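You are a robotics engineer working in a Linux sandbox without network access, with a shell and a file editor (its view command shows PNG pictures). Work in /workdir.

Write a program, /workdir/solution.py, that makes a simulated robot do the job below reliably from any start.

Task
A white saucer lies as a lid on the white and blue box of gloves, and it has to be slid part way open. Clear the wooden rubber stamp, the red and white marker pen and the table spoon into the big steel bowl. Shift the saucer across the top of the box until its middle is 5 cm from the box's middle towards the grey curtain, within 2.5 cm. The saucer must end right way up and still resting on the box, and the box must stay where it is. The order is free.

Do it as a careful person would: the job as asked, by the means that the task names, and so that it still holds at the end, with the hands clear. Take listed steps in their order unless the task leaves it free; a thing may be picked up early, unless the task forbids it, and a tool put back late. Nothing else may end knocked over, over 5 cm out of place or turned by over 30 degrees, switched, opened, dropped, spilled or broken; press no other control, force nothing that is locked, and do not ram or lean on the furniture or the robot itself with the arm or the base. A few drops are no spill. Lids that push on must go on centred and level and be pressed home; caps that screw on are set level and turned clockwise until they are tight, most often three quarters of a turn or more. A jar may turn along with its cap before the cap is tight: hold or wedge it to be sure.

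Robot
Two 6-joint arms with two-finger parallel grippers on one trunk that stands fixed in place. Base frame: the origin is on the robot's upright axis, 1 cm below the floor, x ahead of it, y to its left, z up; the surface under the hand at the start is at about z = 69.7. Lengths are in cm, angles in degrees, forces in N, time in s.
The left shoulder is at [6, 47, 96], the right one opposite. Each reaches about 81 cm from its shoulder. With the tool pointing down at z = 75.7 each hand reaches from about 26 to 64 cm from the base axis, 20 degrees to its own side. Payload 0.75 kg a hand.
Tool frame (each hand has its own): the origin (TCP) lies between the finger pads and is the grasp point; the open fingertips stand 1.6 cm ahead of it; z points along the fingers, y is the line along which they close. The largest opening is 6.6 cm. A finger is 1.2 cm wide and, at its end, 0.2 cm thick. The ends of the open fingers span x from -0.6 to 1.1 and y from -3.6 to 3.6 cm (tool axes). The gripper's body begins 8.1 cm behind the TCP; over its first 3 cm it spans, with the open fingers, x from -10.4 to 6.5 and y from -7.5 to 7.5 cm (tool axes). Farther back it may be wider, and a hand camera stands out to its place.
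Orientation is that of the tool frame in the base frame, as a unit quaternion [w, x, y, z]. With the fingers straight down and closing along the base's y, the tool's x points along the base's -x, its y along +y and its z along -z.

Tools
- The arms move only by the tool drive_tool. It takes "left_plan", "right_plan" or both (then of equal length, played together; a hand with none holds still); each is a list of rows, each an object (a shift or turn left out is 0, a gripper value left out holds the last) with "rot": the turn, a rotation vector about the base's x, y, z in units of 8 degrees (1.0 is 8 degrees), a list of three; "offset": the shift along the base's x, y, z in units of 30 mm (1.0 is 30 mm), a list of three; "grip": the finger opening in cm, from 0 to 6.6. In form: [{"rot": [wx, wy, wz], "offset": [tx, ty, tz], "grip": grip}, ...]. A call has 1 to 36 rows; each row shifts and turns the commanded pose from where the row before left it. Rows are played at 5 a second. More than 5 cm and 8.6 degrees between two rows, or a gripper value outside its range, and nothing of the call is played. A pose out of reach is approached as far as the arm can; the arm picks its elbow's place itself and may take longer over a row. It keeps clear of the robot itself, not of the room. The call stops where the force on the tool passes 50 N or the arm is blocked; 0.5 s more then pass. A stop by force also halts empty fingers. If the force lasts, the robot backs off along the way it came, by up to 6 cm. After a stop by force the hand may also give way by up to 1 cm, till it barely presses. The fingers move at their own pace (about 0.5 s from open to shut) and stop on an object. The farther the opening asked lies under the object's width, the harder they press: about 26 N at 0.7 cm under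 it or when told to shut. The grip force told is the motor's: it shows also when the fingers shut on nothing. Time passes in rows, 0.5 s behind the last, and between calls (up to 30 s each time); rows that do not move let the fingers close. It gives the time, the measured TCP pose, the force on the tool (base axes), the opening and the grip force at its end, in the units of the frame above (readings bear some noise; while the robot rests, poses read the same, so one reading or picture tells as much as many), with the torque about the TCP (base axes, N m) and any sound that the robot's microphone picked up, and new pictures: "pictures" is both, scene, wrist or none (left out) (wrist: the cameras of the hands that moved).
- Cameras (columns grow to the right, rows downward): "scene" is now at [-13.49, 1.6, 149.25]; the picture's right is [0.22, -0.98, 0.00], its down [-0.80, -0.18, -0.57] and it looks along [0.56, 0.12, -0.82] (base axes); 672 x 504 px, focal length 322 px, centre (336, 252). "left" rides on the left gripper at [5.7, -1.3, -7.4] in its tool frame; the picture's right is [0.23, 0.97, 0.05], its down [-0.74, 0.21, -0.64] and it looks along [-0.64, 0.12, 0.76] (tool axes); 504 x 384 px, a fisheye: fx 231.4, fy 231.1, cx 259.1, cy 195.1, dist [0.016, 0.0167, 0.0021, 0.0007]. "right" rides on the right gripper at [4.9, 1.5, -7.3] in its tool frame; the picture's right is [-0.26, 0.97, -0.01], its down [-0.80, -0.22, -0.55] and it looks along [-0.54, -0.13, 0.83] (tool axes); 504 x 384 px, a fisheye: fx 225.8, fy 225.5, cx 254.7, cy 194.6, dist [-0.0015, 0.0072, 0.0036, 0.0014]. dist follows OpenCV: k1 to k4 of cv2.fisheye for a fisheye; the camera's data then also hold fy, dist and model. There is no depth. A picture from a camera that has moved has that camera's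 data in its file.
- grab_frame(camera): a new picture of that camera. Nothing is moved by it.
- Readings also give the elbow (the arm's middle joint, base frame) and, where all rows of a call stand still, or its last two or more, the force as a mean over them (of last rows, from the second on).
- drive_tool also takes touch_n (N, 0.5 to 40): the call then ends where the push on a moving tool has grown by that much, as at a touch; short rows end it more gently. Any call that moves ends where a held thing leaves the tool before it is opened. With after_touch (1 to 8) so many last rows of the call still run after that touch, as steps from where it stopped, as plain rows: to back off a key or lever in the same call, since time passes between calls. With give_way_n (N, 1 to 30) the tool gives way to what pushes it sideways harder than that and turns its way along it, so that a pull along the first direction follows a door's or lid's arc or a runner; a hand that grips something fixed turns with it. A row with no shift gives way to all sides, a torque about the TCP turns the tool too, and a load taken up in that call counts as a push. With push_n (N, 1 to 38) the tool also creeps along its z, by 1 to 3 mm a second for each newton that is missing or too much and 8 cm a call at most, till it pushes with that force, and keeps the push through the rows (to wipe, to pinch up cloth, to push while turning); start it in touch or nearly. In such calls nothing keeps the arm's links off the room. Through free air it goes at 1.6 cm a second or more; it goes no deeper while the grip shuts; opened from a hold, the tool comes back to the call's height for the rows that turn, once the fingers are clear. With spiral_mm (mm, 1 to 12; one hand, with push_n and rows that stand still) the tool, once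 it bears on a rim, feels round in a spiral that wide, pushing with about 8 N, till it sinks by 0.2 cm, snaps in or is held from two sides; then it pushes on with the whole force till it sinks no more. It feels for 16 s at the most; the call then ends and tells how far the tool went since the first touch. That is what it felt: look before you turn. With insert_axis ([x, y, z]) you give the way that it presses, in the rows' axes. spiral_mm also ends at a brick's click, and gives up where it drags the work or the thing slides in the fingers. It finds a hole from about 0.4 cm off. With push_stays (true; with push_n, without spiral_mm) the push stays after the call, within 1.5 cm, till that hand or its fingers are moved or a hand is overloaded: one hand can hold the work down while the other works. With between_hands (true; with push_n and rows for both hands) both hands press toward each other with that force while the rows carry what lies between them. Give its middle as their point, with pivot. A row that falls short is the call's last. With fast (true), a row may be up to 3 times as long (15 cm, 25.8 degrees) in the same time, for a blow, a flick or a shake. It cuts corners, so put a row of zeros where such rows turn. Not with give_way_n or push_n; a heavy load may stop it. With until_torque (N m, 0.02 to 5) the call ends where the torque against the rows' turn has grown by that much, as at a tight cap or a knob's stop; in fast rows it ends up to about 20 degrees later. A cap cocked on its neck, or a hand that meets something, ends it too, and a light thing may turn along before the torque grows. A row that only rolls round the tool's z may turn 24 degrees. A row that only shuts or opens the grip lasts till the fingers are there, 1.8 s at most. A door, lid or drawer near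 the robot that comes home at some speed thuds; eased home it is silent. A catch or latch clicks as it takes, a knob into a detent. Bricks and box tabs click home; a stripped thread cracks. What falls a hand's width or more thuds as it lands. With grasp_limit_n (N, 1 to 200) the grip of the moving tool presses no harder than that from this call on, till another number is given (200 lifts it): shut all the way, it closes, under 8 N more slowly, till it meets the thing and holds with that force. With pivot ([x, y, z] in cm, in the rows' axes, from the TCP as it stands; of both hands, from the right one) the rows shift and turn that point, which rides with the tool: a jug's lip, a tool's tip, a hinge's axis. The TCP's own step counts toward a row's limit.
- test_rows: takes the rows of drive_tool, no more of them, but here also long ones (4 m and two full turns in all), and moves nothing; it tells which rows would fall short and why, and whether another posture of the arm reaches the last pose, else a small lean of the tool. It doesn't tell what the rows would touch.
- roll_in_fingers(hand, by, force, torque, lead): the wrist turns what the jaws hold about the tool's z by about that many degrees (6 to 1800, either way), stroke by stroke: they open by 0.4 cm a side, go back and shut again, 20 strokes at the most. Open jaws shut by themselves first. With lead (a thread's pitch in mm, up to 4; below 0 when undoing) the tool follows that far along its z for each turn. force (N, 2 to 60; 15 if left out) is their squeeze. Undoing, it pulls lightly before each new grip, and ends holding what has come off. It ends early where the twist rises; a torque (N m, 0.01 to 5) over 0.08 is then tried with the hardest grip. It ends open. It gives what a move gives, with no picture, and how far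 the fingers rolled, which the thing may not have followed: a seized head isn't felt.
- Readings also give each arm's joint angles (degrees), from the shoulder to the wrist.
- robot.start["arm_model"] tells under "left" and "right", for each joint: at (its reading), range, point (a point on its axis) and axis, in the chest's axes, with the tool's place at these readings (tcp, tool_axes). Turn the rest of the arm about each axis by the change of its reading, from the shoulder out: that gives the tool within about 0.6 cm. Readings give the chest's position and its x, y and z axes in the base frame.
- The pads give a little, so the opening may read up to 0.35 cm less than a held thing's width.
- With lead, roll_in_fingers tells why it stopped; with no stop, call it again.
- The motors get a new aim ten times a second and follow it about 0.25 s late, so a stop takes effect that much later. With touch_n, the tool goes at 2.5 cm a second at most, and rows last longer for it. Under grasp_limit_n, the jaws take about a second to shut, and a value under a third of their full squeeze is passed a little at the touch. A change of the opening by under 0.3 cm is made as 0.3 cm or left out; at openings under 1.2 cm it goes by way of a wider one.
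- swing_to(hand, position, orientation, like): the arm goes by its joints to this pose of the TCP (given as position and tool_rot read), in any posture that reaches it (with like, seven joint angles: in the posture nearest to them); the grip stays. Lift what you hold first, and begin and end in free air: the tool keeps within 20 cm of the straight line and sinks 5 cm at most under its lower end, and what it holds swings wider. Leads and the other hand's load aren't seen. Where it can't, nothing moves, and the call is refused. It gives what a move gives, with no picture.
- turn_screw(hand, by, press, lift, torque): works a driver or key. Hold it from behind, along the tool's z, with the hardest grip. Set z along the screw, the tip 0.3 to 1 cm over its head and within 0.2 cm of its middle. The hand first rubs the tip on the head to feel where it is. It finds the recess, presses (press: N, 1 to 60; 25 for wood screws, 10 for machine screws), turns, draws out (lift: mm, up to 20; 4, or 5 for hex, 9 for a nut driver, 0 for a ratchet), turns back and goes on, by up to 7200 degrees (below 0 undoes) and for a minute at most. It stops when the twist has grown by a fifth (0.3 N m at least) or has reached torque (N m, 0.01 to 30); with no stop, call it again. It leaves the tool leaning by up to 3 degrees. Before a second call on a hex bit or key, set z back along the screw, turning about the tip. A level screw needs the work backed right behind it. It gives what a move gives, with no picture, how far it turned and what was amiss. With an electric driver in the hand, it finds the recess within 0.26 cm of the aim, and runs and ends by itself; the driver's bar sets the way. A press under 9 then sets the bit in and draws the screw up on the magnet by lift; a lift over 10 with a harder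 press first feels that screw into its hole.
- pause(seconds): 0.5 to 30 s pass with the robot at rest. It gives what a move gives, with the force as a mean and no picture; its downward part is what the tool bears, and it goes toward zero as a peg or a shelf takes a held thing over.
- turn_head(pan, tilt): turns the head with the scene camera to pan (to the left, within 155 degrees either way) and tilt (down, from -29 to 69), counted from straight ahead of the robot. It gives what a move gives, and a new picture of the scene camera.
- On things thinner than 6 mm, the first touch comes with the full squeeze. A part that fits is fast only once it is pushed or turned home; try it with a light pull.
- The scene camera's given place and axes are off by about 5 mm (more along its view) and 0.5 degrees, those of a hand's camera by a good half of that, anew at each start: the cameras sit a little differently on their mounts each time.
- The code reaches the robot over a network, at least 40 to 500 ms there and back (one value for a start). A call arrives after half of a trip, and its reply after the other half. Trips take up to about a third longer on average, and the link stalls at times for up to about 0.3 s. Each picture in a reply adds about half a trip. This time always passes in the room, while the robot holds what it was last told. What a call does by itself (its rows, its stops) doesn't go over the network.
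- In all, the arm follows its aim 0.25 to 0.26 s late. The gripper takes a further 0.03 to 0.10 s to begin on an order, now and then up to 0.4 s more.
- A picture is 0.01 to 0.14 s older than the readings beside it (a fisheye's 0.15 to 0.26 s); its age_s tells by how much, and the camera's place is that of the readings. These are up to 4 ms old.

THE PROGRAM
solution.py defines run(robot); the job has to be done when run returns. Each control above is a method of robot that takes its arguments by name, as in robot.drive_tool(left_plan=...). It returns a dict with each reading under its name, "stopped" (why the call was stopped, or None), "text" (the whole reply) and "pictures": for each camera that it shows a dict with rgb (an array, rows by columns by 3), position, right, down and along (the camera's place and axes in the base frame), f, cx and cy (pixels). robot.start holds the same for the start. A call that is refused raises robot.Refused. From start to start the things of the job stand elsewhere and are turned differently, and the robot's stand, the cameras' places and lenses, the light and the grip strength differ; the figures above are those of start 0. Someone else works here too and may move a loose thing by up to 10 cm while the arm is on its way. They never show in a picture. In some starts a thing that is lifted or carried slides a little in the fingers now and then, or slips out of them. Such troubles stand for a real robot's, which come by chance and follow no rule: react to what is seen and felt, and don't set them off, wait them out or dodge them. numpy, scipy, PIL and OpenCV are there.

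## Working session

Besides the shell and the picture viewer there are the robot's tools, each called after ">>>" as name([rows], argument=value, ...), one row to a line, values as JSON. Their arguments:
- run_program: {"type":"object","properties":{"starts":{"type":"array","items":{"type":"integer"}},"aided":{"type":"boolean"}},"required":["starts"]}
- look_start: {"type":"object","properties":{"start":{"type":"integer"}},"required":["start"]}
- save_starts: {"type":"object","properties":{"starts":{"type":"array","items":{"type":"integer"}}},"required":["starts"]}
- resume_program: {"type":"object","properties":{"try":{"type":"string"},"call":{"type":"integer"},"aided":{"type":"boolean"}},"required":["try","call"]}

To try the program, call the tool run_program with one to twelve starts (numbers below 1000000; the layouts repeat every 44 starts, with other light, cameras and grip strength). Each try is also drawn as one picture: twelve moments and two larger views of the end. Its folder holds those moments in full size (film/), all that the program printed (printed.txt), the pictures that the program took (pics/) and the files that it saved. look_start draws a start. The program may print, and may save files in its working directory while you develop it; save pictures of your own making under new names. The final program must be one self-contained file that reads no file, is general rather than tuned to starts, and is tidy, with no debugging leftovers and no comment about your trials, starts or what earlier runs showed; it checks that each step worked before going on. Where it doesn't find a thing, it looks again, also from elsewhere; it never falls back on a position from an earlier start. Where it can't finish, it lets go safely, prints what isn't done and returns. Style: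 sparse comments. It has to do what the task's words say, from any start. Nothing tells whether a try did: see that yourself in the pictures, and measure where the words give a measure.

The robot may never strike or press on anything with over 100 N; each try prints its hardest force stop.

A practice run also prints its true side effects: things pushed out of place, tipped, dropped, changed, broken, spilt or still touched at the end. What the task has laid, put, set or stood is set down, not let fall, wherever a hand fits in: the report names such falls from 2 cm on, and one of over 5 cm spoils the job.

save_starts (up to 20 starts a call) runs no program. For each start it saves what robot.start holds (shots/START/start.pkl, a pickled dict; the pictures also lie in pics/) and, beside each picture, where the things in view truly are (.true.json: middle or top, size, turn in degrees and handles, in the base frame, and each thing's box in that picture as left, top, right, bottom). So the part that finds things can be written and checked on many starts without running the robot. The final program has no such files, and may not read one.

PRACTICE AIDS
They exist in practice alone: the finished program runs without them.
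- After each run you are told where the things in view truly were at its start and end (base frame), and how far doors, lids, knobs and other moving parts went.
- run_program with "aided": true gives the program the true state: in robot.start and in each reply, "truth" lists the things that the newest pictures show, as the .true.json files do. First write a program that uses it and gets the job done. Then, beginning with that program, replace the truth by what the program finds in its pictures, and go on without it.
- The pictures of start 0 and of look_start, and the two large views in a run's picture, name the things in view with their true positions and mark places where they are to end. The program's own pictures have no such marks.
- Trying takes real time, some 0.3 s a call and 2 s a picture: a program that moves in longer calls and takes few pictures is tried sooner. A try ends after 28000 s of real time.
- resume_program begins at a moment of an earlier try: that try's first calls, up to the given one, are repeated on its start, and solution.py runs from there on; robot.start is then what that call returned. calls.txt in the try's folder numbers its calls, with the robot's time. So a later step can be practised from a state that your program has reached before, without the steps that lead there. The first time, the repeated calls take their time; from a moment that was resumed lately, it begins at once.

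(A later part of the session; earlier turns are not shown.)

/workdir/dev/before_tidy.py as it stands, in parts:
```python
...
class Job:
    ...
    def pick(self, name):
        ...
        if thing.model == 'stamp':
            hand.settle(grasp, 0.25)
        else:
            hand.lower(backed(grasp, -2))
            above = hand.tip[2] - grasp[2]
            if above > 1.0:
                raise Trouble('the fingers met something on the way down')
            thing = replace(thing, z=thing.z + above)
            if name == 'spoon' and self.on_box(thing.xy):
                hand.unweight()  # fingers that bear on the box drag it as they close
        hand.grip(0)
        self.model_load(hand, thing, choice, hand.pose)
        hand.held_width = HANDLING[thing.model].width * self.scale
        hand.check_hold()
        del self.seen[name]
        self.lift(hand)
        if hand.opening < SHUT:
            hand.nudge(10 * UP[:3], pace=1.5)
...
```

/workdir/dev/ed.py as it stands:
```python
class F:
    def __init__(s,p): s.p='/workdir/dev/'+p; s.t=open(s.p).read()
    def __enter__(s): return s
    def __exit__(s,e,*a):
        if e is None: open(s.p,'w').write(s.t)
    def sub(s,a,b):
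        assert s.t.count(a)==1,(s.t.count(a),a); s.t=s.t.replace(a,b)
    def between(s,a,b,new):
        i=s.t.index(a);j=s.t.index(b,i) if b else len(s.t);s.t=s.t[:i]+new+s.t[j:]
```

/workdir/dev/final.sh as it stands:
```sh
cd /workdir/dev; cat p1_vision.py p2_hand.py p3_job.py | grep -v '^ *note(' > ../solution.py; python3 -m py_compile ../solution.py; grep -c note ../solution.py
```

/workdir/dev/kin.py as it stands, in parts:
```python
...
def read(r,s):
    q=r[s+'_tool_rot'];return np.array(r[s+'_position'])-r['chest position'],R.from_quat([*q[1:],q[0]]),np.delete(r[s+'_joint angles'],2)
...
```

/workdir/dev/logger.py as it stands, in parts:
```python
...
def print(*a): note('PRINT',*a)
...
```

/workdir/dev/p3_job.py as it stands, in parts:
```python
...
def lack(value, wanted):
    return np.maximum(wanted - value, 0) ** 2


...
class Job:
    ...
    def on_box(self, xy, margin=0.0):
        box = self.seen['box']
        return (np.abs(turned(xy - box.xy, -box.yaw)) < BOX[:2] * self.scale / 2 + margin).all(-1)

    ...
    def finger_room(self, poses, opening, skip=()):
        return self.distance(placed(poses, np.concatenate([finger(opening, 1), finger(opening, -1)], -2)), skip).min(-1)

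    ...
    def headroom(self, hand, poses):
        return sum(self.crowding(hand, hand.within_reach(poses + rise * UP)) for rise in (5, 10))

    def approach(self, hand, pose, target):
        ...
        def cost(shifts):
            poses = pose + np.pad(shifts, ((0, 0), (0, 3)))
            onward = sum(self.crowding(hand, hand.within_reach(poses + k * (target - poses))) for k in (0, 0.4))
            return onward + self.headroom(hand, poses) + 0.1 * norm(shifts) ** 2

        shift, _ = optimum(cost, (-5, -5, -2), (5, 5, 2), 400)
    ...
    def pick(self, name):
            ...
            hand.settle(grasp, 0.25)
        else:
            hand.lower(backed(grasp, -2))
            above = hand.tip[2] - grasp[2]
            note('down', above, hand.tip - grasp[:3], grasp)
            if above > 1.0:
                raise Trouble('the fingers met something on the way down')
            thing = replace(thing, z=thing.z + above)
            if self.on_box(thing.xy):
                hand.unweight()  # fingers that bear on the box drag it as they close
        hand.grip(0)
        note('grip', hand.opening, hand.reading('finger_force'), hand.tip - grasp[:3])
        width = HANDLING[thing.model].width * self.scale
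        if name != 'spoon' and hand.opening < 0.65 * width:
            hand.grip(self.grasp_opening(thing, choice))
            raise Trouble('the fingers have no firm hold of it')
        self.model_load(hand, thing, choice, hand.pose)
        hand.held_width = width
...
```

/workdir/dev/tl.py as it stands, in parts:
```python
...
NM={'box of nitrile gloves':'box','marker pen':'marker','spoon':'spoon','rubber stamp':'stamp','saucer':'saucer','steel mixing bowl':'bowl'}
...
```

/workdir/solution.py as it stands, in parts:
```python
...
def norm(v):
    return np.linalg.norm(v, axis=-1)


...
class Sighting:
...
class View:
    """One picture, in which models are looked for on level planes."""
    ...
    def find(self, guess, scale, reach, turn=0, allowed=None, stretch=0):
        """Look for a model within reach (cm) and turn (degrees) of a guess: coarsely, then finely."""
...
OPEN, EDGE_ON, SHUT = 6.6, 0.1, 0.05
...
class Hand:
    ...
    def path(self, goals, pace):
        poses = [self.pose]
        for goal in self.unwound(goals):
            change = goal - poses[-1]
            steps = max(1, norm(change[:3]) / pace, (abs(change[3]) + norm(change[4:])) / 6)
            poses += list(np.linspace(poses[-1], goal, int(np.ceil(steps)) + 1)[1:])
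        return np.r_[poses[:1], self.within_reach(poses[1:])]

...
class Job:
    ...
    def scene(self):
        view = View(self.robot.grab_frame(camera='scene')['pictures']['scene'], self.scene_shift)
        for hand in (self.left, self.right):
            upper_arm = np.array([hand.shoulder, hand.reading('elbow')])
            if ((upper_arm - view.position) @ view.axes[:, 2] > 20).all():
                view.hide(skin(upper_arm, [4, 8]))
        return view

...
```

```bash
cd /workdir/dev && cat > t62.py <<'E'
import glob,pickle,numpy as np,collections
from scipy.spatial.transform import Rotation as R
from tl import NM
tot=collections.Counter()
for p in sorted(glob.glob('/workdir/runs/0[1-4]*/log.pkl')):
    try: L=pickle.load(open(p,'rb'))
    except Exception: continue
    if any(n=='note' and r[:2]==('PRINT','DROP') for n,k,r in L): continue
    cur=None;t0=0;clock=0;down='';first=collections.Counter()
    for name,k,r in L:
        if name=='note':
            if r[0]=='plan': cur=r[1];ch=r[3]
            if r[0]=='grip': tot[cur]+=1;t0=clock;g=r[1:3];first[cur]+=1;z0=rd
            if r[0]=='PRINT' and 'not in the fingers' in r[1]:
                s=side;print(p.split('/')[-2],cur,first[cur],' '.join(ch.split()),g,f'after {clock-t0:.1f}s',(np.array(rd[s+'_position'])-z0[s+'_position']).round(0))
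            continue
        if 'clock' in r: clock=r['clock']
        if name=='drive_tool': rd=r;side='left' if 'left_plan' in k else 'right'
print(tot)
E
python3 t62.py; python3 tl.py 042_start332 97 107 m | grep -E ' mv |TRUE' | cut -c1-150; python3 - <<'E'
import pickle,numpy as np
L=pickle.load(open('/workdir/runs/042_start332/log.pkl','rb'));n=0;last=None
for name,k,r in L:
    if name=='note':
        if r[0]=='survey': print(r[-1])
        continue
    if name!='start': n+=1
    for t in r.get('truth',[]):
        if 'cracker' in t['name'] and abs(t['yaw']-152)<5 and abs(t['centre'][2]-83.85)<.3 and t['centre']!=last: last=t['centre'];print(n,last,r.get('right_position'),r.get('right_contact_force'))
E
```

```text
021_start136 marker 2 [ -1.7 128. 5.6 -0.8 -0.1] ('1.61', '22.40') after 2.2s [-0. -1.  4.]
026_start26 marker 1 [ -3.8 -52.9 -11.7 4.4 0. ] ('1.66', '33.20') after 11.2s [-2.  1. 12.]
027_start29 spoon 1 [-2. 76.3 0. -0.1 0. ] ('0.80', '21.20') after 2.2s [0. 0. 4.]
028_start153 marker 1 [-4.3 42.3 -6.4 -4.4 0. ] ('1.43', '24.10') after 15.3s [-10.   9.   8.]
028_start153 marker 2 [ 2.1 -171.2 -3.3 -30. 0. ] ('1.52', '23.90') after 2.7s [-0. -0.  4.]
028_start153 marker 3 [ -0. -48.9 -0.2 0.1 0. ] ('0.75', '24.00') after 15.1s [-3.  7.  7.]
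028_start154 marker 1 [-4.3 10.1 5.8 14.7 0. ] ('1.65', '32.80') after 6.7s [ 1.  2. 10.]
028_start154 marker 2 [-4.3 28. 5.9 14.2 0. ] ('1.65', '32.60') after 2.0s [1. 2. 6.]
028_start47 spoon 2 [ -2.3 60.4 -12.4 -4.8 -4.1] ('0.77', '33.20') after 7.9s [-1. -1. 13.]
038_start84 marker 1 [ 2.9 64.6 -18.1 25.4 0. ] ('1.33', '21.70') after 30.0s [-29.  21.   3.]
039_start221 spoon 1 [ -2.8 -15.6 3.5 -2.4 0. ] ('0.82', '20.90') after 11.9s [-0.  1. 15.]
039_start226 spoon 2 [-1.9 87.8 -5. -2.7 0.1] ('0.68', '33.10') after 2.8s [ 0. -0.  5.]
040_start285 marker 2 [ 3.4 18. 14. 11.5 0. ] ('1.74', '26.10') after 13.5s [14.  9. 12.]
041_start329 marker 1 [ 4.3 -52.8 -2.6 -3.2 0. ] ('1.71', '32.10') after 2.7s [-0. -0.  5.]
042_start328 marker 1 [ 4.3 -10.6 17.5 6.5 0. ] ('1.76', '32.80') after 3.0s [-0.  0.  5.]
042_start332 marker 1 [ 4.3 13.5 16.2 4.2 0. ] ('1.79', '31.70') after 13.5s [-2. -2. 11.]
Counter({'marker': 210, 'stamp': 196, 'spoon': 191})
97   mv l 6 [0.1 0.  5.5] -> [42.61, -0.99, 78.73] F [-0.4, 0.1, -8.7] o 1.79 
97       TRUE marker [43.1, -5.2, 77.5] yaw 92.0 tilt 0 [76.7, 78.4]
98   mv l 36 [-6.2 19.4  8.7] -> [40.41, -2.38, 85.16] F [-16.6, 23.9, -1.5] o 0.0 T
98       TRUE marker [55.6, -11.9, 66.4] yaw 54.0 tilt 160 [65.2, 67.6]
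99   mv l 5 [0.1 0.8 6.4] -> [40.12, -1.8, 89.19] F [20.0, -28.7, 2.2] o 0.0 
99       TRUE marker [57.9, -13.6, 66.5] yaw 53.0 tilt 18 [65.4, 67.6]
100   mv l 2 [0 0 0] -> [40.19, -1.85, 89.77] F [3.9, -5.2, -2.3] o 6.6 
101   mv l 23 [-13.9  44.3  21.1] -> [26.77, 42.06, 112.69] F [2.1, -2.1, -7.6] o 6.6 
103   mv r 22 [ 26.7  25.9 -24.2] -> [53.67, -15.72, 90.12] F [13.4, 9.8, 19.8] o 6.56 
105   mv r 6 [-1.  -0.6  7.7] -> [52.31, -16.73, 93.63] F [1.3, 1.4, -8.8] o 6.6 
106   mv r 18 [-26.  -25.8  16.9] -> [26.92, -42.28, 113.28] F [9.1, 3.3, 3.2] o 6.6 
0 [55.4, -34.5, 83.9] [31.69, -15.88, 103.5] [0.1, 0.4, 0.0]
<tub 58.0,-29.7 z65.8 y7 s0.88 m0.88>
<tub 58.4,-29.7 z65.5 y7 s0.88 m0.88>
105 [54.9, -34.3, 83.8] [52.31, -16.73, 93.63] [1.3, 1.4, -8.8]
208 [54.6, -34.2, 83.8] [52.02, -17.03, 94.36] [-1.1, -0.2, -10.3]
213 [54.2, -34.0, 83.8] [52.12, -16.87, 94.34] [3.7, 2.9, -7.3]
```

```bash
cd /workdir/dev && python3 - <<'E'
from ed import F
with F('p3_job.py') as f:
    f.sub("            if self.on_box(thing.xy):\n                hand.unweight","            if name == 'spoon' and self.on_box(thing.xy):\n                hand.unweight")
    f.sub("""            return onward + self.headroom(hand, poses) + 0.1 * norm(shifts) ** 2
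""","""            room = self.finger_room(poses, OPEN)
            return onward + self.headroom(hand, poses) + lack(room, 2.5) + 0.1 * norm(shifts) ** 2
""")
E
sh final.sh; cd ..; awk 'length>120' solution.py; wc -l solution.py; python3 -m pyflakes solution.py 2>&1 | head; python3 - <<'E'
import ast,re,collections
s=open('/workdir/solution.py').read()
c=collections.Counter(re.findall(r'[A-Za-z_]\w*',s))
t=ast.parse(s)
names={n.name for n in ast.walk(t) if isinstance(n,(ast.FunctionDef,ast.ClassDef))}|{n.id for n in ast.walk(t) if isinstance(n,ast.Name) and isinstance(n.ctx,ast.Store)}|{n.attr for n in ast.walk(t) if isinstance(n,ast.Attribute) and isinstance(n.ctx,ast.Store)}
print([n for n in names if c[n]<2])
E
grep -nE "open\(|pickle|truth|import" solution.py; cp solution.py dev/solution_043.py
```

```text
0
1547 solution.py
python3.13: No module named pyflakes
[]
2:from dataclasses import dataclass, replace
3:from functools import partial
5:import cv2
6:import numpy as np
7:from scipy.spatial.transform import Rotation
```

>>> run_program(starts=[465,467,468,469,470,471,472,473,474,475,476,477])

```text
start 465: the program ran to its end; ended at 542 s after 232 calls; force stops 0; side effects: none; picture: runs/043_start465/film.png
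truly, at the start (base frame, cm): rubber stamp middle [38.9, -5.9, 81.3], turned 4.0 degrees; mixing bowl top [51.1, 18.5, 70.9], turned -13.0 degrees; marker pen middle [47.1, -4.7, 77.8], turned 94.0 degrees; spoon middle [30.6, -5.9, 77.7], turned -82.0 degrees; saucer middle [38.8, -5.3, 77.8], turned 4.0 degrees; box of nitrile gloves middle [38.8, -5.3, 73.7], turned 4.0 degrees; mixed cracker bag middle [59.6, -23.6, 88.8], turned -105.0 degrees; steel mixing bowl middle [51.1, 18.5, 76.6], turned -13.0 degrees; mixed cracker bag middle [58.3, -30.2, 86.6], turned -72.0 degrees; mixed cracker bag middle [58.9, -24.3, 83.3], turned -119.0 degrees; mixed cracker bag middle [63.7, -23.4, 89.3], turned -168.0 degrees; mixed cracker bag middle [64.0, -29.0, 89.0], turned -90.0 degrees; mixed cracker bag middle [60.8, -26.5, 84.1], turned -74.0 degrees; mixed cracker bag middle [64.2, -32.2, 89.7], turned 157.0 degrees; mixed cracker bag middle [66.0, -18.9, 86.8], turned -162.0 degrees; mixed cracker bag middle [59.5, -31.4, 80.3], turned -79.0 degrees
truly, at the end (base frame, cm): rubber stamp middle [52.9, 18.6, 74.7], turned 55.0 degrees; mixing bowl top [51.0, 18.7, 70.9], turned -15.0 degrees; marker pen middle [49.0, 18.6, 73.2], turned -97.0 degrees; spoon middle [49.1, 18.5, 75.4], turned 30.0 degrees; saucer middle [43.6, -5.2, 77.8], turned 5.0 degrees; box of nitrile gloves middle [39.1, -5.5, 73.7], turned 4.0 degrees; mixed cracker bag middle [58.3, -30.2, 86.6], turned -72.0 degrees
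truly, parts that move: sealer arm turns from -22 (shut) to 0 (open) degrees: -22 at the start, -22 to -22 on the way, -22 at the end; sealer timer dial turns from -120 (shut) to 120 (open) degrees: -85.7 at the start, -85.7 to -85.7 on the way, -85.7 at the end
spoon: it is not in the fingers
spoon: it is not in the fingers
Done.

start 467: the program ran to its end; ended at 543 s after 279 calls; force stops 0; side effects: none; picture: runs/043_start467/film.png
truly, at the start (base frame, cm): rubber stamp middle [46.4, -8.9, 80.2], turned -5.0 degrees; mixing bowl top [46.1, 17.7, 69.9], turned -12.0 degrees; marker pen middle [54.6, -9.0, 76.7], turned 85.0 degrees; spoon middle [37.6, -7.4, 76.7], turned -109.0 degrees; saucer middle [46.5, -8.3, 76.7], turned -5.0 degrees; box of nitrile gloves middle [46.5, -8.3, 72.7], turned -5.0 degrees; mixed cracker bag middle [46.5, -25.2, 87.7], turned -115.0 degrees; mixed cracker bag middle [50.5, -25.6, 88.2], turned -177.0 degrees; mixed cracker bag middle [44.1, -31.4, 85.5], turned -82.0 degrees; mixed cracker bag middle [49.8, -31.2, 87.7], turned -97.0 degrees; mixed cracker bag middle [49.5, -34.3, 88.6], turned 148.0 degrees; mixed cracker bag middle [45.7, -25.8, 82.2], turned -128.0 degrees; mixed cracker bag middle [47.2, -28.2, 83.0], turned -84.0 degrees; mixed cracker bag middle [50.6, -30.7, 85.8], turned 147.0 degrees; mixed cracker bag middle [53.5, -21.6, 85.6], turned -172.0 degrees; mixed cracker bag middle [56.5, -25.7, 86.0], turned 13.0 degrees
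truly, at the end (base frame, cm): rubber stamp middle [47.4, 17.0, 73.7], turned -164.0 degrees; mixing bowl top [45.8, 17.6, 69.9], turned -13.0 degrees; marker pen middle [44.1, 18.8, 72.1], turned -132.0 degrees; spoon middle [45.9, 19.6, 74.2], turned -93.0 degrees; saucer middle [51.6, -9.4, 76.7], turned -9.0 degrees; box of nitrile gloves middle [46.8, -8.2, 72.7], turned -4.0 degrees; mixed cracker bag middle [49.5, -34.3, 88.6], turned 148.0 degrees; mixed cracker bag middle [44.1, -31.4, 85.5], turned -82.0 degrees; mixed cracker bag middle [49.8, -31.2, 87.7], turned -97.0 degrees; mixed cracker bag middle [46.5, -25.2, 87.7], turned -115.0 degrees; mixed cracker bag middle [48.0, -37.7, 84.3], turned -45.0 degrees; mixed cracker bag middle [54.1, -39.3, 86.9], turned 56.0 degrees; mixed cracker bag middle [54.4, -33.6, 87.5], turned -3.0 degrees; mixed cracker bag middle [50.5, -25.6, 88.2], turned -177.0 degrees; mixed cracker bag middle [47.2, -28.2, 83.0], turned -84.0 degrees; mixed cracker bag middle [45.7, -25.8, 82.2], turned -128.0 degrees
truly, parts that move: sealer arm turns from -22 (shut) to 0 (open) degrees: -22 at the start, -22 to -22 on the way, -22 at the end; sealer timer dial turns from -120 (shut) to 120 (open) degrees: -85.7 at the start, -85.7 to -85.7 on the way, -85.7 at the end
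Done.

start 468: the program ran to its end; ended at 413 s after 198 calls; force stops 0; side effects: none; picture: runs/043_start468/film.png
truly, at the start (base frame, cm): rubber stamp middle [38.1, -7.2, 79.6], turned -4.0 degrees; mixing bowl top [45.1, 17.2, 69.5], turned -3.0 degrees; marker pen middle [46.1, -7.2, 76.2], turned 86.0 degrees; spoon middle [30.1, -6.0, 76.1], turned -94.0 degrees; saucer middle [38.1, -6.6, 76.2], turned -4.0 degrees; box of nitrile gloves middle [38.1, -6.6, 72.2], turned -4.0 degrees; steel mixing bowl middle [45.1, 17.2, 75.0], turned -3.0 degrees; mixed cracker bag middle [47.7, -26.1, 86.9], turned -114.0 degrees; mixed cracker bag middle [51.7, -26.4, 87.4], turned -175.0 degrees; mixed cracker bag middle [45.5, -32.3, 84.8], turned -81.0 degrees; mixed cracker bag middle [51.1, -31.9, 87.0], turned -97.0 degrees; mixed cracker bag middle [50.9, -34.9, 87.8], turned 150.0 degrees; mixed cracker bag middle [46.9, -26.6, 81.5], turned -127.0 degrees; mixed cracker bag middle [54.5, -22.3, 84.9], turned -171.0 degrees; mixed cracker bag middle [48.5, -29.0, 82.3], turned -82.0 degrees; mixed cracker bag middle [51.9, -31.4, 85.1], turned 148.0 degrees
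truly, at the end (base frame, cm): rubber stamp middle [47.7, 18.1, 73.1], turned 49.0 degrees; mixing bowl top [45.5, 17.5, 69.5], turned -6.0 degrees; marker pen middle [44.3, 17.8, 71.5], turned -112.0 degrees; spoon middle [44.6, 18.0, 73.7], turned -31.0 degrees; saucer middle [43.0, -6.7, 76.2], turned -3.0 degrees; box of nitrile gloves middle [38.1, -6.7, 72.2], turned -4.0 degrees; mixed cracker bag middle [50.9, -34.9, 87.8], turned 150.0 degrees; mixed cracker bag middle [45.5, -32.3, 84.8], turned -81.0 degrees; mixed cracker bag middle [51.1, -31.9, 87.0], turned -97.0 degrees; mixed cracker bag middle [47.7, -26.1, 86.9], turned -114.0 degrees; mixed cracker bag middle [49.4, -38.3, 83.6], turned -44.0 degrees; mixed cracker bag middle [55.5, -39.8, 86.1], turned 58.0 degrees; mixed cracker bag middle [51.7, -26.4, 87.4], turned -175.0 degrees; mixed cracker bag middle [55.7, -34.2, 86.7], turned -1.0 degrees; mixed cracker bag middle [48.5, -29.0, 82.3], turned -82.0 degrees; mixed cracker bag middle [58.2, -29.7, 89.7], turned 0.0 degrees
truly, parts that move: sealer arm turns from -22 (shut) to 0 (open) degrees: -22 at the start, -22 to -22 on the way, -22 at the end; sealer timer dial turns from -120 (shut) to 120 (open) degrees: -85.7 at the start, -85.7 to -85.7 on the way, -85.7 at the end
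Done.

start 469: the program ran to its end; ended at 712 s after 309 calls; force stops 0; side effects: none; picture: runs/043_start469/film.png
truly, at the start (base frame, cm): rubber stamp middle [46.5, -18.4, 88.1], turned 0.0 degrees; mixing bowl top [52.4, 6.0, 76.6], turned -10.0 degrees; marker pen middle [55.6, -17.4, 84.2], turned 90.0 degrees; spoon middle [37.4, -17.4, 84.1], turned -90.0 degrees; saucer middle [46.5, -17.4, 84.2], turned 0.0 degrees; box of nitrile gloves middle [46.5, -17.4, 79.7], turned 0.0 degrees; steel mixing bowl middle [52.4, 6.0, 82.9], turned -10.0 degrees; mixed cracker bag middle [57.4, -42.2, 96.3], turned -109.0 degrees; mixed cracker bag middle [61.9, -42.2, 96.9], turned -172.0 degrees; mixed cracker bag middle [56.6, -42.9, 90.2], turned -123.0 degrees; mixed cracker bag middle [55.4, -49.3, 93.9], turned -76.0 degrees; mixed cracker bag middle [58.5, -45.4, 91.2], turned -79.0 degrees; mixed cracker bag middle [64.7, -37.5, 93.9], turned -166.0 degrees; mixed cracker bag middle [62.4, -38.3, 87.6], turned -141.0 degrees; mixed cracker bag middle [56.7, -50.7, 87.0], turned -83.0 degrees; mixed cracker bag middle [68.4, -41.7, 94.5], turned 18.0 degrees
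truly, at the end (base frame, cm): rubber stamp middle [52.1, 3.8, 80.8], turned 46.0 degrees; mixing bowl top [51.1, 5.6, 76.6], turned -8.0 degrees; marker pen middle [49.0, 5.8, 78.8], turned -130.0 degrees; spoon middle [49.3, 4.1, 81.5], turned 33.0 degrees; saucer middle [51.3, -17.5, 84.2], turned -3.0 degrees; box of nitrile gloves middle [46.3, -17.4, 79.7], turned 0.0 degrees; mixed cracker bag middle [57.4, -42.2, 96.3], turned -109.0 degrees; mixed cracker bag middle [55.4, -49.3, 93.9], turned -76.0 degrees; mixed cracker bag middle [56.6, -42.9, 90.2], turned -123.0 degrees; mixed cracker bag middle [58.5, -45.4, 91.2], turned -79.0 degrees; mixed cracker bag middle [61.9, -48.4, 96.5], turned -95.0 degrees; mixed cracker bag middle [61.9, -42.2, 96.9], turned -172.0 degrees; mixed cracker bag middle [61.9, -51.9, 97.3], turned 152.0 degrees; mixed cracker bag middle [56.7, -50.7, 87.0], turned -83.0 degrees; mixed cracker bag middle [60.3, -55.8, 92.5], turned -40.0 degrees; mixed cracker bag middle [64.7, -37.5, 93.9], turned -166.0 degrees
truly, parts that move: sealer timer dial turns from -120 (shut) to 120 (open) degrees: -85.7 at the start, -85.7 to -85.7 on the way, -85.7 at the end; sealer arm turns from -22 (shut) to 0 (open) degrees: -22 at the start, -22 to -22 on the way, -22 at the end
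marker: it is no longer there
Done.

start 470: the program ran to its end; ended at 422 s after 193 calls; force stops 0; side effects: none; picture: runs/043_start470/film.png
truly, at the start (base frame, cm): rubber stamp middle [39.2, -1.0, 80.4], turned 7.0 degrees; mixing bowl top [39.1, 23.4, 70.1], turned -10.0 degrees; marker pen middle [47.2, 0.8, 76.9], turned 97.0 degrees; spoon middle [31.0, -1.2, 76.8], turned -83.0 degrees; saucer middle [39.1, -0.2, 76.9], turned 7.0 degrees; box of nitrile gloves middle [39.1, -0.2, 72.9], turned 7.0 degrees; mixed cracker bag middle [48.7, -18.2, 87.8], turned -103.0 degrees; mixed cracker bag middle [52.8, -17.9, 88.3], turned -164.0 degrees; mixed cracker bag middle [48.0, -19.0, 82.3], turned -116.0 degrees; mixed cracker bag middle [54.7, -13.3, 85.7], turned -160.0 degrees; mixed cracker bag middle [47.7, -24.8, 85.6], turned -70.0 degrees; mixed cracker bag middle [53.2, -23.4, 87.9], turned -87.0 degrees; steel mixing bowl middle [39.1, 23.4, 75.7], turned -10.0 degrees; mixed cracker bag middle [50.0, -21.1, 83.1], turned -71.0 degrees; mixed cracker bag middle [53.6, -26.5, 88.7], turned 160.0 degrees; mixed cracker bag middle [52.7, -14.3, 80.0], turned -135.0 degrees
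truly, at the end (base frame, cm): rubber stamp middle [40.0, 24.0, 73.8], turned 35.0 degrees; mixing bowl top [38.9, 24.0, 70.1], turned -10.0 degrees; marker pen middle [35.7, 24.4, 72.6], turned 116.0 degrees; spoon middle [38.1, 23.5, 74.4], turned 64.0 degrees; saucer middle [44.4, 0.9, 76.9], turned 13.0 degrees; box of nitrile gloves middle [39.2, -0.3, 72.9], turned 7.0 degrees; mixed cracker bag middle [47.7, -24.8, 85.6], turned -70.0 degrees; mixed cracker bag middle [53.6, -26.5, 88.7], turned 160.0 degrees; mixed cracker bag middle [53.2, -23.4, 87.9], turned -87.0 degrees; mixed cracker bag middle [52.7, -30.1, 84.4], turned -33.0 degrees; mixed cracker bag middle [48.7, -18.2, 87.8], turned -103.0 degrees; sealer arm middle [54.2, 45.8, 82.5], turned to -22.0 degrees (shut -22.0, open 0.0); mixed cracker bag middle [59.0, -30.4, 87.0], turned 67.0 degrees; mixed cracker bag middle [50.0, -21.1, 83.1], turned -71.0 degrees; steel mixing bowl middle [38.9, 24.0, 75.7], turned -10.0 degrees; mixed cracker bag middle [58.1, -24.7, 87.6], turned 10.0 degrees
truly, parts that move: sealer arm turns from -22 (shut) to 0 (open) degrees: -22 at the start, -22 to -22 on the way, -22 at the end; sealer timer dial turns from -120 (shut) to 120 (open) degrees: -85.7 at the start, -85.7 to -85.7 on the way, -85.7 at the end
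Done.

start 471: the program ran to its end; ended at 403 s after 215 calls; force stops 0; side effects: none; picture: runs/043_start471/film.png
truly, at the start (base frame, cm): rubber stamp middle [36.9, -7.3, 86.6], turned 3.0 degrees; mixing bowl top [38.4, 19.4, 75.3], turned 0.0 degrees; marker pen middle [45.8, -6.1, 82.8], turned 93.0 degrees; spoon middle [28.0, -7.2, 82.7], turned -87.0 degrees; saucer middle [36.9, -6.7, 82.8], turned 3.0 degrees; box of nitrile gloves middle [36.9, -6.7, 78.4], turned 3.0 degrees; mixed cracker bag middle [46.0, -28.0, 94.7], turned -106.0 degrees; mixed cracker bag middle [50.5, -27.9, 95.2], turned -168.0 degrees; mixed cracker bag middle [45.3, -28.8, 88.7], turned -119.0 degrees; mixed cracker bag middle [53.0, -23.0, 92.4], turned -163.0 degrees; mixed cracker bag middle [44.5, -35.2, 92.3], turned -73.0 degrees; mixed cracker bag middle [47.3, -31.2, 89.6], turned -75.0 degrees; mixed cracker bag middle [50.8, -33.8, 94.9], turned -92.0 degrees; mixed cracker bag middle [50.8, -23.9, 86.1], turned -138.0 degrees; mixed cracker bag middle [50.9, -37.3, 95.7], turned 157.0 degrees; mixed cracker bag middle [56.9, -27.0, 92.8], turned 21.0 degrees
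truly, at the end (base frame, cm): rubber stamp middle [40.9, 19.8, 79.4], turned 19.0 degrees; mixing bowl top [38.4, 19.1, 75.3], turned 2.0 degrees; marker pen middle [37.2, 18.4, 77.7], turned 113.0 degrees; spoon middle [37.8, 19.8, 80.0], turned -41.0 degrees; saucer middle [41.5, -6.2, 82.8], turned 5.0 degrees; box of nitrile gloves middle [36.9, -6.8, 78.4], turned 3.0 degrees; mixed cracker bag middle [44.5, -35.2, 92.3], turned -73.0 degrees; mixed cracker bag middle [50.9, -37.3, 95.7], turned 157.0 degrees; mixed cracker bag middle [46.0, -28.0, 94.7], turned -106.0 degrees; mixed cracker bag middle [50.8, -33.8, 94.9], turned -92.0 degrees; mixed cracker bag middle [49.7, -41.2, 91.0], turned -37.0 degrees; mixed cracker bag middle [47.3, -31.2, 89.6], turned -75.0 degrees; mixed cracker bag middle [50.5, -27.9, 95.2], turned -168.0 degrees; mixed cracker bag middle [45.3, -28.8, 88.7], turned -119.0 degrees; mixed cracker bag middle [45.8, -36.5, 85.5], turned -80.0 degrees; mixed cracker bag middle [56.6, -42.0, 93.8], turned 62.0 degrees
truly, parts that move: sealer arm turns from -22 (shut) to 0 (open) degrees: -22 at the start, -22 to -22 on the way, -22 at the end; sealer timer dial turns from -120 (shut) to 120 (open) degrees: -85.7 at the start, -85.7 to -85.7 on the way, -85.7 at the end
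Done.

start 472: the program ran to its end; ended at 501 s after 274 calls; force stops 0; side effects: none; picture: runs/043_start472/film.png
truly, at the start (base frame, cm): rubber stamp middle [39.1, -12.7, 86.0], turned -3.0 degrees; mixing bowl top [43.1, 14.9, 74.9], turned -14.0 degrees; marker pen middle [47.9, -12.6, 82.3], turned 87.0 degrees; spoon middle [29.8, -11.7, 82.2], turned 84.0 degrees; saucer middle [39.1, -12.1, 82.3], turned -3.0 degrees; box of nitrile gloves middle [39.1, -12.1, 77.9], turned -3.0 degrees; mixed cracker bag middle [46.1, -31.8, 94.0], turned -113.0 degrees; mixed cracker bag middle [50.5, -32.2, 94.6], turned -175.0 degrees; steel mixing bowl middle [43.1, 14.9, 81.0], turned -14.0 degrees; mixed cracker bag middle [45.3, -32.5, 88.1], turned -126.0 degrees; mixed cracker bag middle [43.8, -38.7, 91.7], turned -80.0 degrees; mixed cracker bag middle [53.5, -27.7, 91.7], turned -170.0 degrees; mixed cracker bag middle [49.9, -38.2, 94.1], turned -96.0 degrees; mixed cracker bag middle [47.0, -35.1, 89.0], turned -82.0 degrees; mixed cracker bag middle [49.8, -41.6, 95.0], turned 151.0 degrees; mixed cracker bag middle [50.8, -37.7, 92.0], turned 149.0 degrees
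truly, at the end (base frame, cm): rubber stamp middle [44.5, 14.5, 79.0], turned 14.0 degrees; mixing bowl top [43.1, 14.9, 74.9], turned -14.0 degrees; marker pen middle [41.4, 16.0, 77.0], turned 23.0 degrees; spoon middle [42.6, 16.6, 79.7], turned -169.0 degrees; saucer middle [43.3, -12.4, 82.3], turned -5.0 degrees; box of nitrile gloves middle [39.1, -12.1, 77.9], turned -3.0 degrees; mixed cracker bag middle [43.8, -38.7, 91.7], turned -80.0 degrees; mixed cracker bag middle [49.8, -41.6, 95.0], turned 151.0 degrees; mixed cracker bag middle [46.1, -31.8, 94.0], turned -113.0 degrees; mixed cracker bag middle [49.9, -38.2, 94.1], turned -96.0 degrees; mixed cracker bag middle [48.1, -45.3, 90.4], turned -43.0 degrees; mixed cracker bag middle [50.5, -32.2, 94.6], turned -175.0 degrees; mixed cracker bag middle [47.0, -35.1, 89.0], turned -82.0 degrees; mixed cracker bag middle [50.8, -37.7, 92.0], turned 149.0 degrees; mixed cracker bag middle [45.3, -32.5, 88.1], turned -126.0 degrees; mixed cracker bag middle [54.9, -40.7, 93.8], turned 1.0 degrees
truly, parts that move: sealer timer dial turns from -120 (shut) to 120 (open) degrees: -85.7 at the start, -85.7 to -85.7 on the way, -85.7 at the end; sealer arm turns from -22 (shut) to 0 (open) degrees: -22 at the start, -22 to -22 on the way, -22 at the end
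Done.

start 473: the program ran to its end; ended at 636 s after 305 calls; force stops 0; side effects: none; picture: runs/043_start473/film.png
truly, at the start (base frame, cm): rubber stamp middle [48.1, -6.3, 79.6], turned 3.0 degrees; mixing bowl top [44.8, 20.7, 69.3], turned 20.0 degrees; marker pen middle [56.2, -5.3, 76.1], turned 93.0 degrees; spoon middle [40.0, -7.6, 76.0], turned -93.0 degrees; saucer middle [48.1, -5.8, 76.1], turned 3.0 degrees; box of nitrile gloves middle [48.1, -5.8, 72.1], turned 3.0 degrees; mixed cracker bag middle [51.7, -22.6, 87.0], turned -106.0 degrees; mixed cracker bag middle [55.8, -22.4, 87.6], turned -167.0 degrees; mixed cracker bag middle [51.0, -23.3, 81.5], turned -119.0 degrees; mixed cracker bag middle [50.3, -29.1, 84.8], turned -73.0 degrees; mixed cracker bag middle [58.1, -18.0, 84.9], turned -164.0 degrees; mixed cracker bag middle [52.9, -25.5, 82.3], turned -75.0 degrees; mixed cracker bag middle [55.9, -28.0, 87.1], turned -89.0 degrees; mixed cracker bag middle [56.1, -31.1, 87.9], turned 157.0 degrees; mixed cracker bag middle [56.0, -18.9, 79.2], turned -138.0 degrees; mixed cracker bag middle [61.7, -21.6, 85.3], turned 20.0 degrees
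truly, at the end (base frame, cm): rubber stamp middle [46.6, 21.7, 73.1], turned -129.0 degrees; mixing bowl top [44.8, 20.7, 69.3], turned 20.0 degrees; marker pen middle [44.5, 18.8, 71.5], turned 156.0 degrees; spoon middle [44.5, 20.2, 73.5], turned -2.0 degrees; saucer middle [52.5, -5.3, 76.1], turned 13.0 degrees; box of nitrile gloves middle [48.1, -5.7, 72.1], turned 3.0 degrees; mixed cracker bag middle [50.3, -29.1, 84.8], turned -73.0 degrees; mixed cracker bag middle [56.1, -31.1, 87.9], turned 157.0 degrees; mixed cracker bag middle [55.9, -28.0, 87.1], turned -89.0 degrees; mixed cracker bag middle [51.7, -22.6, 87.0], turned -106.0 degrees; mixed cracker bag middle [55.0, -34.7, 83.7], turned -37.0 degrees; mixed cracker bag middle [52.9, -25.5, 82.3], turned -75.0 degrees; mixed cracker bag middle [55.8, -22.4, 87.6], turned -167.0 degrees; mixed cracker bag middle [61.3, -35.4, 86.2], turned 64.0 degrees; mixed cracker bag middle [51.0, -23.3, 81.5], turned -119.0 degrees; mixed cracker bag middle [60.8, -29.7, 86.8], turned 7.0 degrees
truly, parts that move: sealer timer dial turns from -120 (shut) to 120 (open) degrees: -85.7 at the start, -85.7 to -85.7 on the way, -85.7 at the end; sealer arm turns from -22 (shut) to 0 (open) degrees: -22 at the start, -22 to -22 on the way, -22 at the end
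Done.

start 474: the program ran to its end; ended at 414 s after 195 calls; force stops 0; side effects: none; picture: runs/043_start474/film.png
truly, at the start (base frame, cm): rubber stamp middle [31.1, -0.4, 85.8], turned -4.0 degrees; mixing bowl top [34.6, 24.7, 74.8], turned -174.0 degrees; marker pen middle [39.9, -0.1, 82.1], turned 86.0 degrees; spoon middle [22.4, 0.4, 82.0], turned -92.0 degrees; saucer middle [31.1, 0.5, 82.1], turned -4.0 degrees; box of nitrile gloves middle [31.1, 0.5, 77.7], turned -4.0 degrees; steel mixing bowl middle [34.6, 24.7, 80.8], turned -174.0 degrees; mixed cracker bag middle [48.2, -25.6, 93.7], turned -114.0 degrees; mixed cracker bag middle [52.5, -26.0, 94.2], turned -176.0 degrees; mixed cracker bag middle [47.4, -26.3, 87.8], turned -127.0 degrees; mixed cracker bag middle [55.5, -21.6, 91.5], turned -170.0 degrees; mixed cracker bag middle [45.8, -32.4, 91.4], turned -80.0 degrees; mixed cracker bag middle [49.0, -28.8, 88.7], turned -83.0 degrees; mixed cracker bag middle [53.3, -22.3, 85.3], turned -146.0 degrees; mixed cracker bag middle [51.8, -31.9, 93.7], turned -96.0 degrees; mixed cracker bag middle [51.7, -35.2, 94.6], turned 150.0 degrees
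truly, at the end (base frame, cm): rubber stamp middle [36.8, 24.7, 78.8], turned 15.0 degrees; mixing bowl top [34.5, 24.6, 74.8], turned -173.0 degrees; marker pen middle [32.3, 25.1, 77.0], turned 111.0 degrees; spoon middle [34.1, 21.8, 79.3], turned 88.0 degrees; saucer middle [36.3, 0.3, 82.1], turned -3.0 degrees; box of nitrile gloves middle [31.2, 0.5, 77.7], turned -4.0 degrees; mixed cracker bag middle [45.8, -32.4, 91.4], turned -80.0 degrees; mixed cracker bag middle [51.7, -35.2, 94.6], turned 150.0 degrees; mixed cracker bag middle [51.8, -31.9, 93.7], turned -96.0 degrees; mixed cracker bag middle [50.1, -38.9, 90.1], turned -44.0 degrees; mixed cracker bag middle [48.2, -25.6, 93.7], turned -114.0 degrees; mixed cracker bag middle [49.0, -28.8, 88.7], turned -83.0 degrees; mixed cracker bag middle [56.6, -40.5, 92.8], turned 56.0 degrees; mixed cracker bag middle [52.5, -26.0, 94.2], turned -176.0 degrees; mixed cracker bag middle [46.9, -33.8, 84.7], turned -87.0 degrees; mixed cracker bag middle [47.4, -26.3, 87.8], turned -127.0 degrees
truly, parts that move: sealer timer dial turns from -120 (shut) to 120 (open) degrees: -85.7 at the start, -85.7 to -85.7 on the way, -85.7 at the end; sealer arm turns from -22 (shut) to 0 (open) degrees: -22 at the start, -22 to -22 on the way, -22 at the end
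Done.

start 475: the program ran to its end; ended at 500 s after 262 calls; force stops 0; side effects: none; picture: runs/043_start475/film.png
truly, at the start (base frame, cm): rubber stamp middle [41.1, -3.8, 88.3], turned 2.0 degrees; mixing bowl top [53.9, 23.7, 77.0], turned 18.0 degrees; marker pen middle [50.0, -2.5, 84.4], turned 92.0 degrees; spoon middle [32.1, -3.1, 84.3], turned -88.0 degrees; saucer middle [41.1, -2.8, 84.4], turned 2.0 degrees; box of nitrile gloves middle [41.1, -2.8, 80.0], turned 2.0 degrees; mixed cracker bag middle [60.5, -23.2, 96.4], turned -108.0 degrees; steel mixing bowl middle [53.9, 23.7, 83.1], turned 18.0 degrees; mixed cracker bag middle [58.9, -30.3, 94.0], turned -74.0 degrees; mixed cracker bag middle [59.8, -23.9, 90.4], turned -121.0 degrees; mixed cracker bag middle [65.1, -23.1, 97.0], turned -169.0 degrees; mixed cracker bag middle [61.8, -26.4, 91.3], turned -76.0 degrees; mixed cracker bag middle [65.2, -29.2, 96.5], turned -93.0 degrees; mixed cracker bag middle [67.7, -18.3, 94.1], turned -165.0 degrees
truly, at the end (base frame, cm): rubber stamp middle [55.9, 23.2, 81.1], turned 33.0 degrees; mixing bowl top [54.1, 23.9, 77.0], turned 18.0 degrees; marker pen middle [52.5, 24.5, 79.1], turned -151.0 degrees; spoon middle [52.4, 25.5, 81.8], turned -67.0 degrees; saucer middle [46.8, -3.2, 84.4], turned -1.0 degrees; box of nitrile gloves middle [41.5, -3.0, 80.0], turned 1.0 degrees; mixed cracker bag middle [58.9, -30.3, 94.0], turned -74.0 degrees; mixed cracker bag middle [60.5, -23.2, 96.4], turned -108.0 degrees; mixed cracker bag middle [65.3, -32.7, 97.3], turned 155.0 degrees; mixed cracker bag middle [65.2, -29.2, 96.5], turned -93.0 degrees; mixed cracker bag middle [64.0, -36.6, 92.7], turned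 -38.0 degrees; mixed cracker bag middle [61.8, -26.4, 91.3], turned -76.0 degrees; mixed cracker bag middle [60.2, -31.7, 87.1], turned -81.0 degrees; mixed cracker bag middle [59.8, -23.9, 90.4], turned -121.0 degrees; steel mixing bowl middle [54.1, 23.9, 83.1], turned 18.0 degrees
truly, parts that move: sealer arm turns from -22 (shut) to 0 (open) degrees: -22 at the start, -22 to -22 on the way, -22 at the end; sealer timer dial turns from -120 (shut) to 120 (open) degrees: -85.7 at the start, -85.7 to -85.7 on the way, -85.7 at the end
marker: it is not in the fingers
marker: it is not in the fingers
Done.

start 476: the program ran to its end; ended at 526 s after 222 calls; force stops 0; side effects: none; picture: runs/043_start476/film.png
truly, at the start (base frame, cm): rubber stamp middle [35.3, -11.5, 77.8], turned 0.0 degrees; mixing bowl top [36.7, 15.8, 67.8], turned -74.0 degrees; marker pen middle [43.1, -10.7, 74.4], turned 90.0 degrees; spoon middle [27.4, -10.8, 74.3], turned -84.0 degrees; saucer middle [35.2, -10.8, 74.4], turned 0.0 degrees; box of nitrile gloves middle [35.2, -10.8, 70.5], turned 0.0 degrees; steel mixing bowl middle [36.7, 15.8, 73.2], turned -74.0 degrees; mixed cracker bag middle [43.7, -26.0, 84.9], turned -110.0 degrees; mixed cracker bag middle [47.8, -26.2, 85.4], turned -170.0 degrees; mixed cracker bag middle [47.6, -31.5, 85.0], turned -95.0 degrees; mixed cracker bag middle [42.1, -32.3, 82.8], turned -76.0 degrees; mixed cracker bag middle [47.6, -34.6, 85.8], turned 154.0 degrees; mixed cracker bag middle [50.2, -22.0, 82.9], turned -167.0 degrees; mixed cracker bag middle [43.1, -26.8, 79.6], turned -123.0 degrees; mixed cracker bag middle [54.3, -28.9, 87.6], turned 5.0 degrees; mixed cracker bag middle [48.3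, -31.0, 83.1], turned 152.0 degrees
truly, at the end (base frame, cm): rubber stamp middle [38.0, 21.0, 71.4], turned -68.0 degrees; mixing bowl top [35.2, 20.4, 67.8], turned -81.0 degrees; marker pen middle [35.2, 19.4, 69.6], turned 129.0 degrees; spoon middle [36.0, 18.4, 72.1], turned 103.0 degrees; saucer middle [40.2, -11.4, 74.4], turned -3.0 degrees; box of nitrile gloves middle [35.4, -11.0, 70.5], turned 1.0 degrees; mixed cracker bag middle [47.6, -34.6, 85.8], turned 154.0 degrees; mixed cracker bag middle [42.1, -32.3, 82.8], turned -76.0 degrees; mixed cracker bag middle [47.6, -31.5, 85.0], turned -95.0 degrees; mixed cracker bag middle [43.7, -26.0, 84.9], turned -110.0 degrees; mixed cracker bag middle [46.4, -38.0, 81.6], turned -40.0 degrees; mixed cracker bag middle [52.4, -39.0, 84.1], turned 61.0 degrees; mixed cracker bag middle [47.8, -26.2, 85.4], turned -170.0 degrees; mixed cracker bag middle [48.3, -31.0, 83.1], turned 152.0 degrees; mixed cracker bag middle [52.2, -33.4, 84.7], turned 4.0 degrees; mixed cracker bag middle [54.3, -28.9, 87.6], turned 5.0 degrees
truly, parts that move: sealer arm turns from -22 (shut) to 0 (open) degrees: -22 at the start, -22 to -22 on the way, -22 at the end
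Done.

start 477: the program ran to its end; ended at 412 s after 238 calls; force stops 0; side effects: none; picture: runs/043_start477/film.png
truly, at the start (base frame, cm): rubber stamp middle [41.2, -9.1, 89.9], turned -5.0 degrees; mixing bowl top [56.5, 15.8, 78.3], turned -24.0 degrees; marker pen middle [50.4, -8.9, 86.0], turned 85.0 degrees; spoon middle [32.2, -7.3, 85.9], turned -95.0 degrees; saucer middle [41.3, -8.1, 86.0], turned -5.0 degrees; box of nitrile gloves middle [41.3, -8.1, 81.4], turned -5.0 degrees; mixed cracker bag middle [58.0, -31.3, 98.1], turned -115.0 degrees; mixed cracker bag middle [57.1, -32.0, 92.0], turned -128.0 degrees; mixed cracker bag middle [55.4, -38.3, 95.7], turned -81.0 degrees; mixed cracker bag middle [62.5, -31.8, 98.7], turned -177.0 degrees; mixed cracker bag middle [58.8, -34.7, 92.9], turned -83.0 degrees; mixed cracker bag middle [61.8, -38.0, 98.3], turned -99.0 degrees; mixed cracker bag middle [65.7, -27.2, 95.7], turned -171.0 degrees; steel mixing bowl middle [56.5, 15.8, 84.6], turned -24.0 degrees; mixed cracker bag middle [61.5, -41.5, 99.1], turned 148.0 degrees; mixed cracker bag middle [56.5, -39.8, 88.7], turned -88.0 degrees
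truly, at the end (base frame, cm): rubber stamp middle [59.5, 16.2, 82.5], turned 32.0 degrees; mixing bowl top [57.0, 16.0, 78.3], turned -24.0 degrees; marker pen middle [55.1, 14.8, 80.6], turned 87.0 degrees; spoon middle [56.2, 16.6, 83.2], turned -56.0 degrees; saucer middle [46.2, -8.6, 86.0], turned -4.0 degrees; box of nitrile gloves middle [41.3, -8.1, 81.4], turned -5.0 degrees; mixed cracker bag middle [55.4, -38.3, 95.7], turned -81.0 degrees; mixed cracker bag middle [58.0, -31.3, 98.1], turned -115.0 degrees; mixed cracker bag middle [61.5, -41.5, 99.1], turned 148.0 degrees; mixed cracker bag middle [61.8, -38.0, 98.3], turned -99.0 degrees; mixed cracker bag middle [58.8, -34.7, 92.9], turned -83.0 degrees; mixed cracker bag middle [57.1, -32.0, 92.0], turned -128.0 degrees; mixed cracker bag middle [59.7, -45.2, 94.3], turned -45.0 degrees; mixed cracker bag middle [56.5, -39.8, 88.7], turned -88.0 degrees; mixed cracker bag middle [62.5, -31.8, 98.7], turned -177.0 degrees; mixed cracker bag middle [66.6, -46.9, 97.2], turned 55.0 degrees
truly, parts that move: sealer timer dial turns from -120 (shut) to 120 (open) degrees: -85.7 at the start, -85.7 to -85.7 on the way, -85.7 at the end; sealer arm turns from -22 (shut) to 0 (open) degrees: -22 at the start, -22 to -22 on the way, -22 at the end
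Done.
```

```bash
cd /workdir/dev && python3 - <<'E'
import numpy as np
D={465:((43.6,-5.2),(39.1,-5.5),(38.8,-5.3),4),467:((51.6,-9.4),(46.8,-8.2),(46.5,-8.3),-5),468:((43,-6.7),(38.1,-6.7),(38.1,-6.6),-4),469:((51.3,-17.5),(46.3,-17.4),(46.5,-17.4),0),470:((44.4,.9),(39.2,-.3),(39.1,-.2),7),471:((41.5,-6.2),(36.9,-6.8),(36.9,-6.7),3),472:((43.3,-12.4),(39.1,-12.1),(39.1,-12.1),-3),473:((52.5,-5.3),(48.1,-5.7),(48.1,-5.8),3),474:((36.3,.3),(31.2,.5),(31.1,.5),-4),475:((46.8,-3.2),(41.5,-3),(41.1,-2.8),2),476:((40.2,-11.4),(35.4,-11),(35.2,-10.8),0),477:((46.2,-8.6),(41.3,-8.1),(41.3,-8.1),-5)}
for k,(s,b,b0,y) in D.items():
    h=5*np.array([np.cos(np.radians(y)),np.sin(np.radians(y))]);s,b,b0=map(np.array,(s,b,b0))
    print(k,round(np.linalg.norm(s-b-h),1),round(np.linalg.norm(s-b0-h),1),round(np.linalg.norm(b-b0),1),end=' | ')
E
echo; ls ../runs/043_start476/pics | grep -c png; cat > t63.py <<'E'
import glob,json,sys,numpy as np
from PIL import Image
sys.path.insert(0,'/workdir');sys.dont_write_bytecode=True
from solution import *
last=None
for p in sorted(glob.glob('/workdir/runs/043_start476/pics/*scene.png'))[1:]:
    j=json.load(open(p[:-4]+'.json'));j['rgb']=np.array(Image.open(p).convert('RGB'))
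    try: b=View(j).find(Sighting('bowl',np.array([36,18.]),67.4),0.985,7)
    except KeyError: print(j.keys());break
    if last is None or norm(b.xy-last)>0.5: print(p.split('/')[-1],b.xy.round(1),round(b.match,2));last=b.xy
E
python3 t63.py; ls ../runs/043_start476/pics | grep png | sed 's/.png//;s/_scene/s/;s/_left/L/;s/_right/R/' | tr '\n' ' '
```

```text
465 0.5 0.3 0.4 | 467 0.8 0.7 0.3 | 468 0.4 0.3 0.1 | 469 0.1 0.2 0.2 | 470 0.6 0.6 0.1 | 471 0.5 0.5 0.1 | 472 0.8 0.8 0.0 | 473 0.6 0.6 0.1 | 474 0.2 0.3 0.1 | 475 0.5 0.9 0.4 | 476 0.4 0.6 0.3 | 477 0.1 0.1 0.0 | 
58
004_scene.png [37.1 15.5] 0.87
135_scene.png [37.3 17.3] 0.7
139_scene.png [36.9 17.6] 0.64
149_scene.png [35.7 19.7] 0.87
000L 000R 000s 004s 005s 006s 007s 028R 031s 034R 036R 064s 067L 069L 079L 081L 083s 085s 087s 089s 091s 093s 095s 097s 099s 108s 111R 113R 131R 133R 135s 137s 139s 141s 149s 152L 154L 178L 180L 182s 184s 186s 188s 190s 192s 194s 196s 198s 200s 202s 204s 206s 208s 210s 212s 219s 222R 249s 
```

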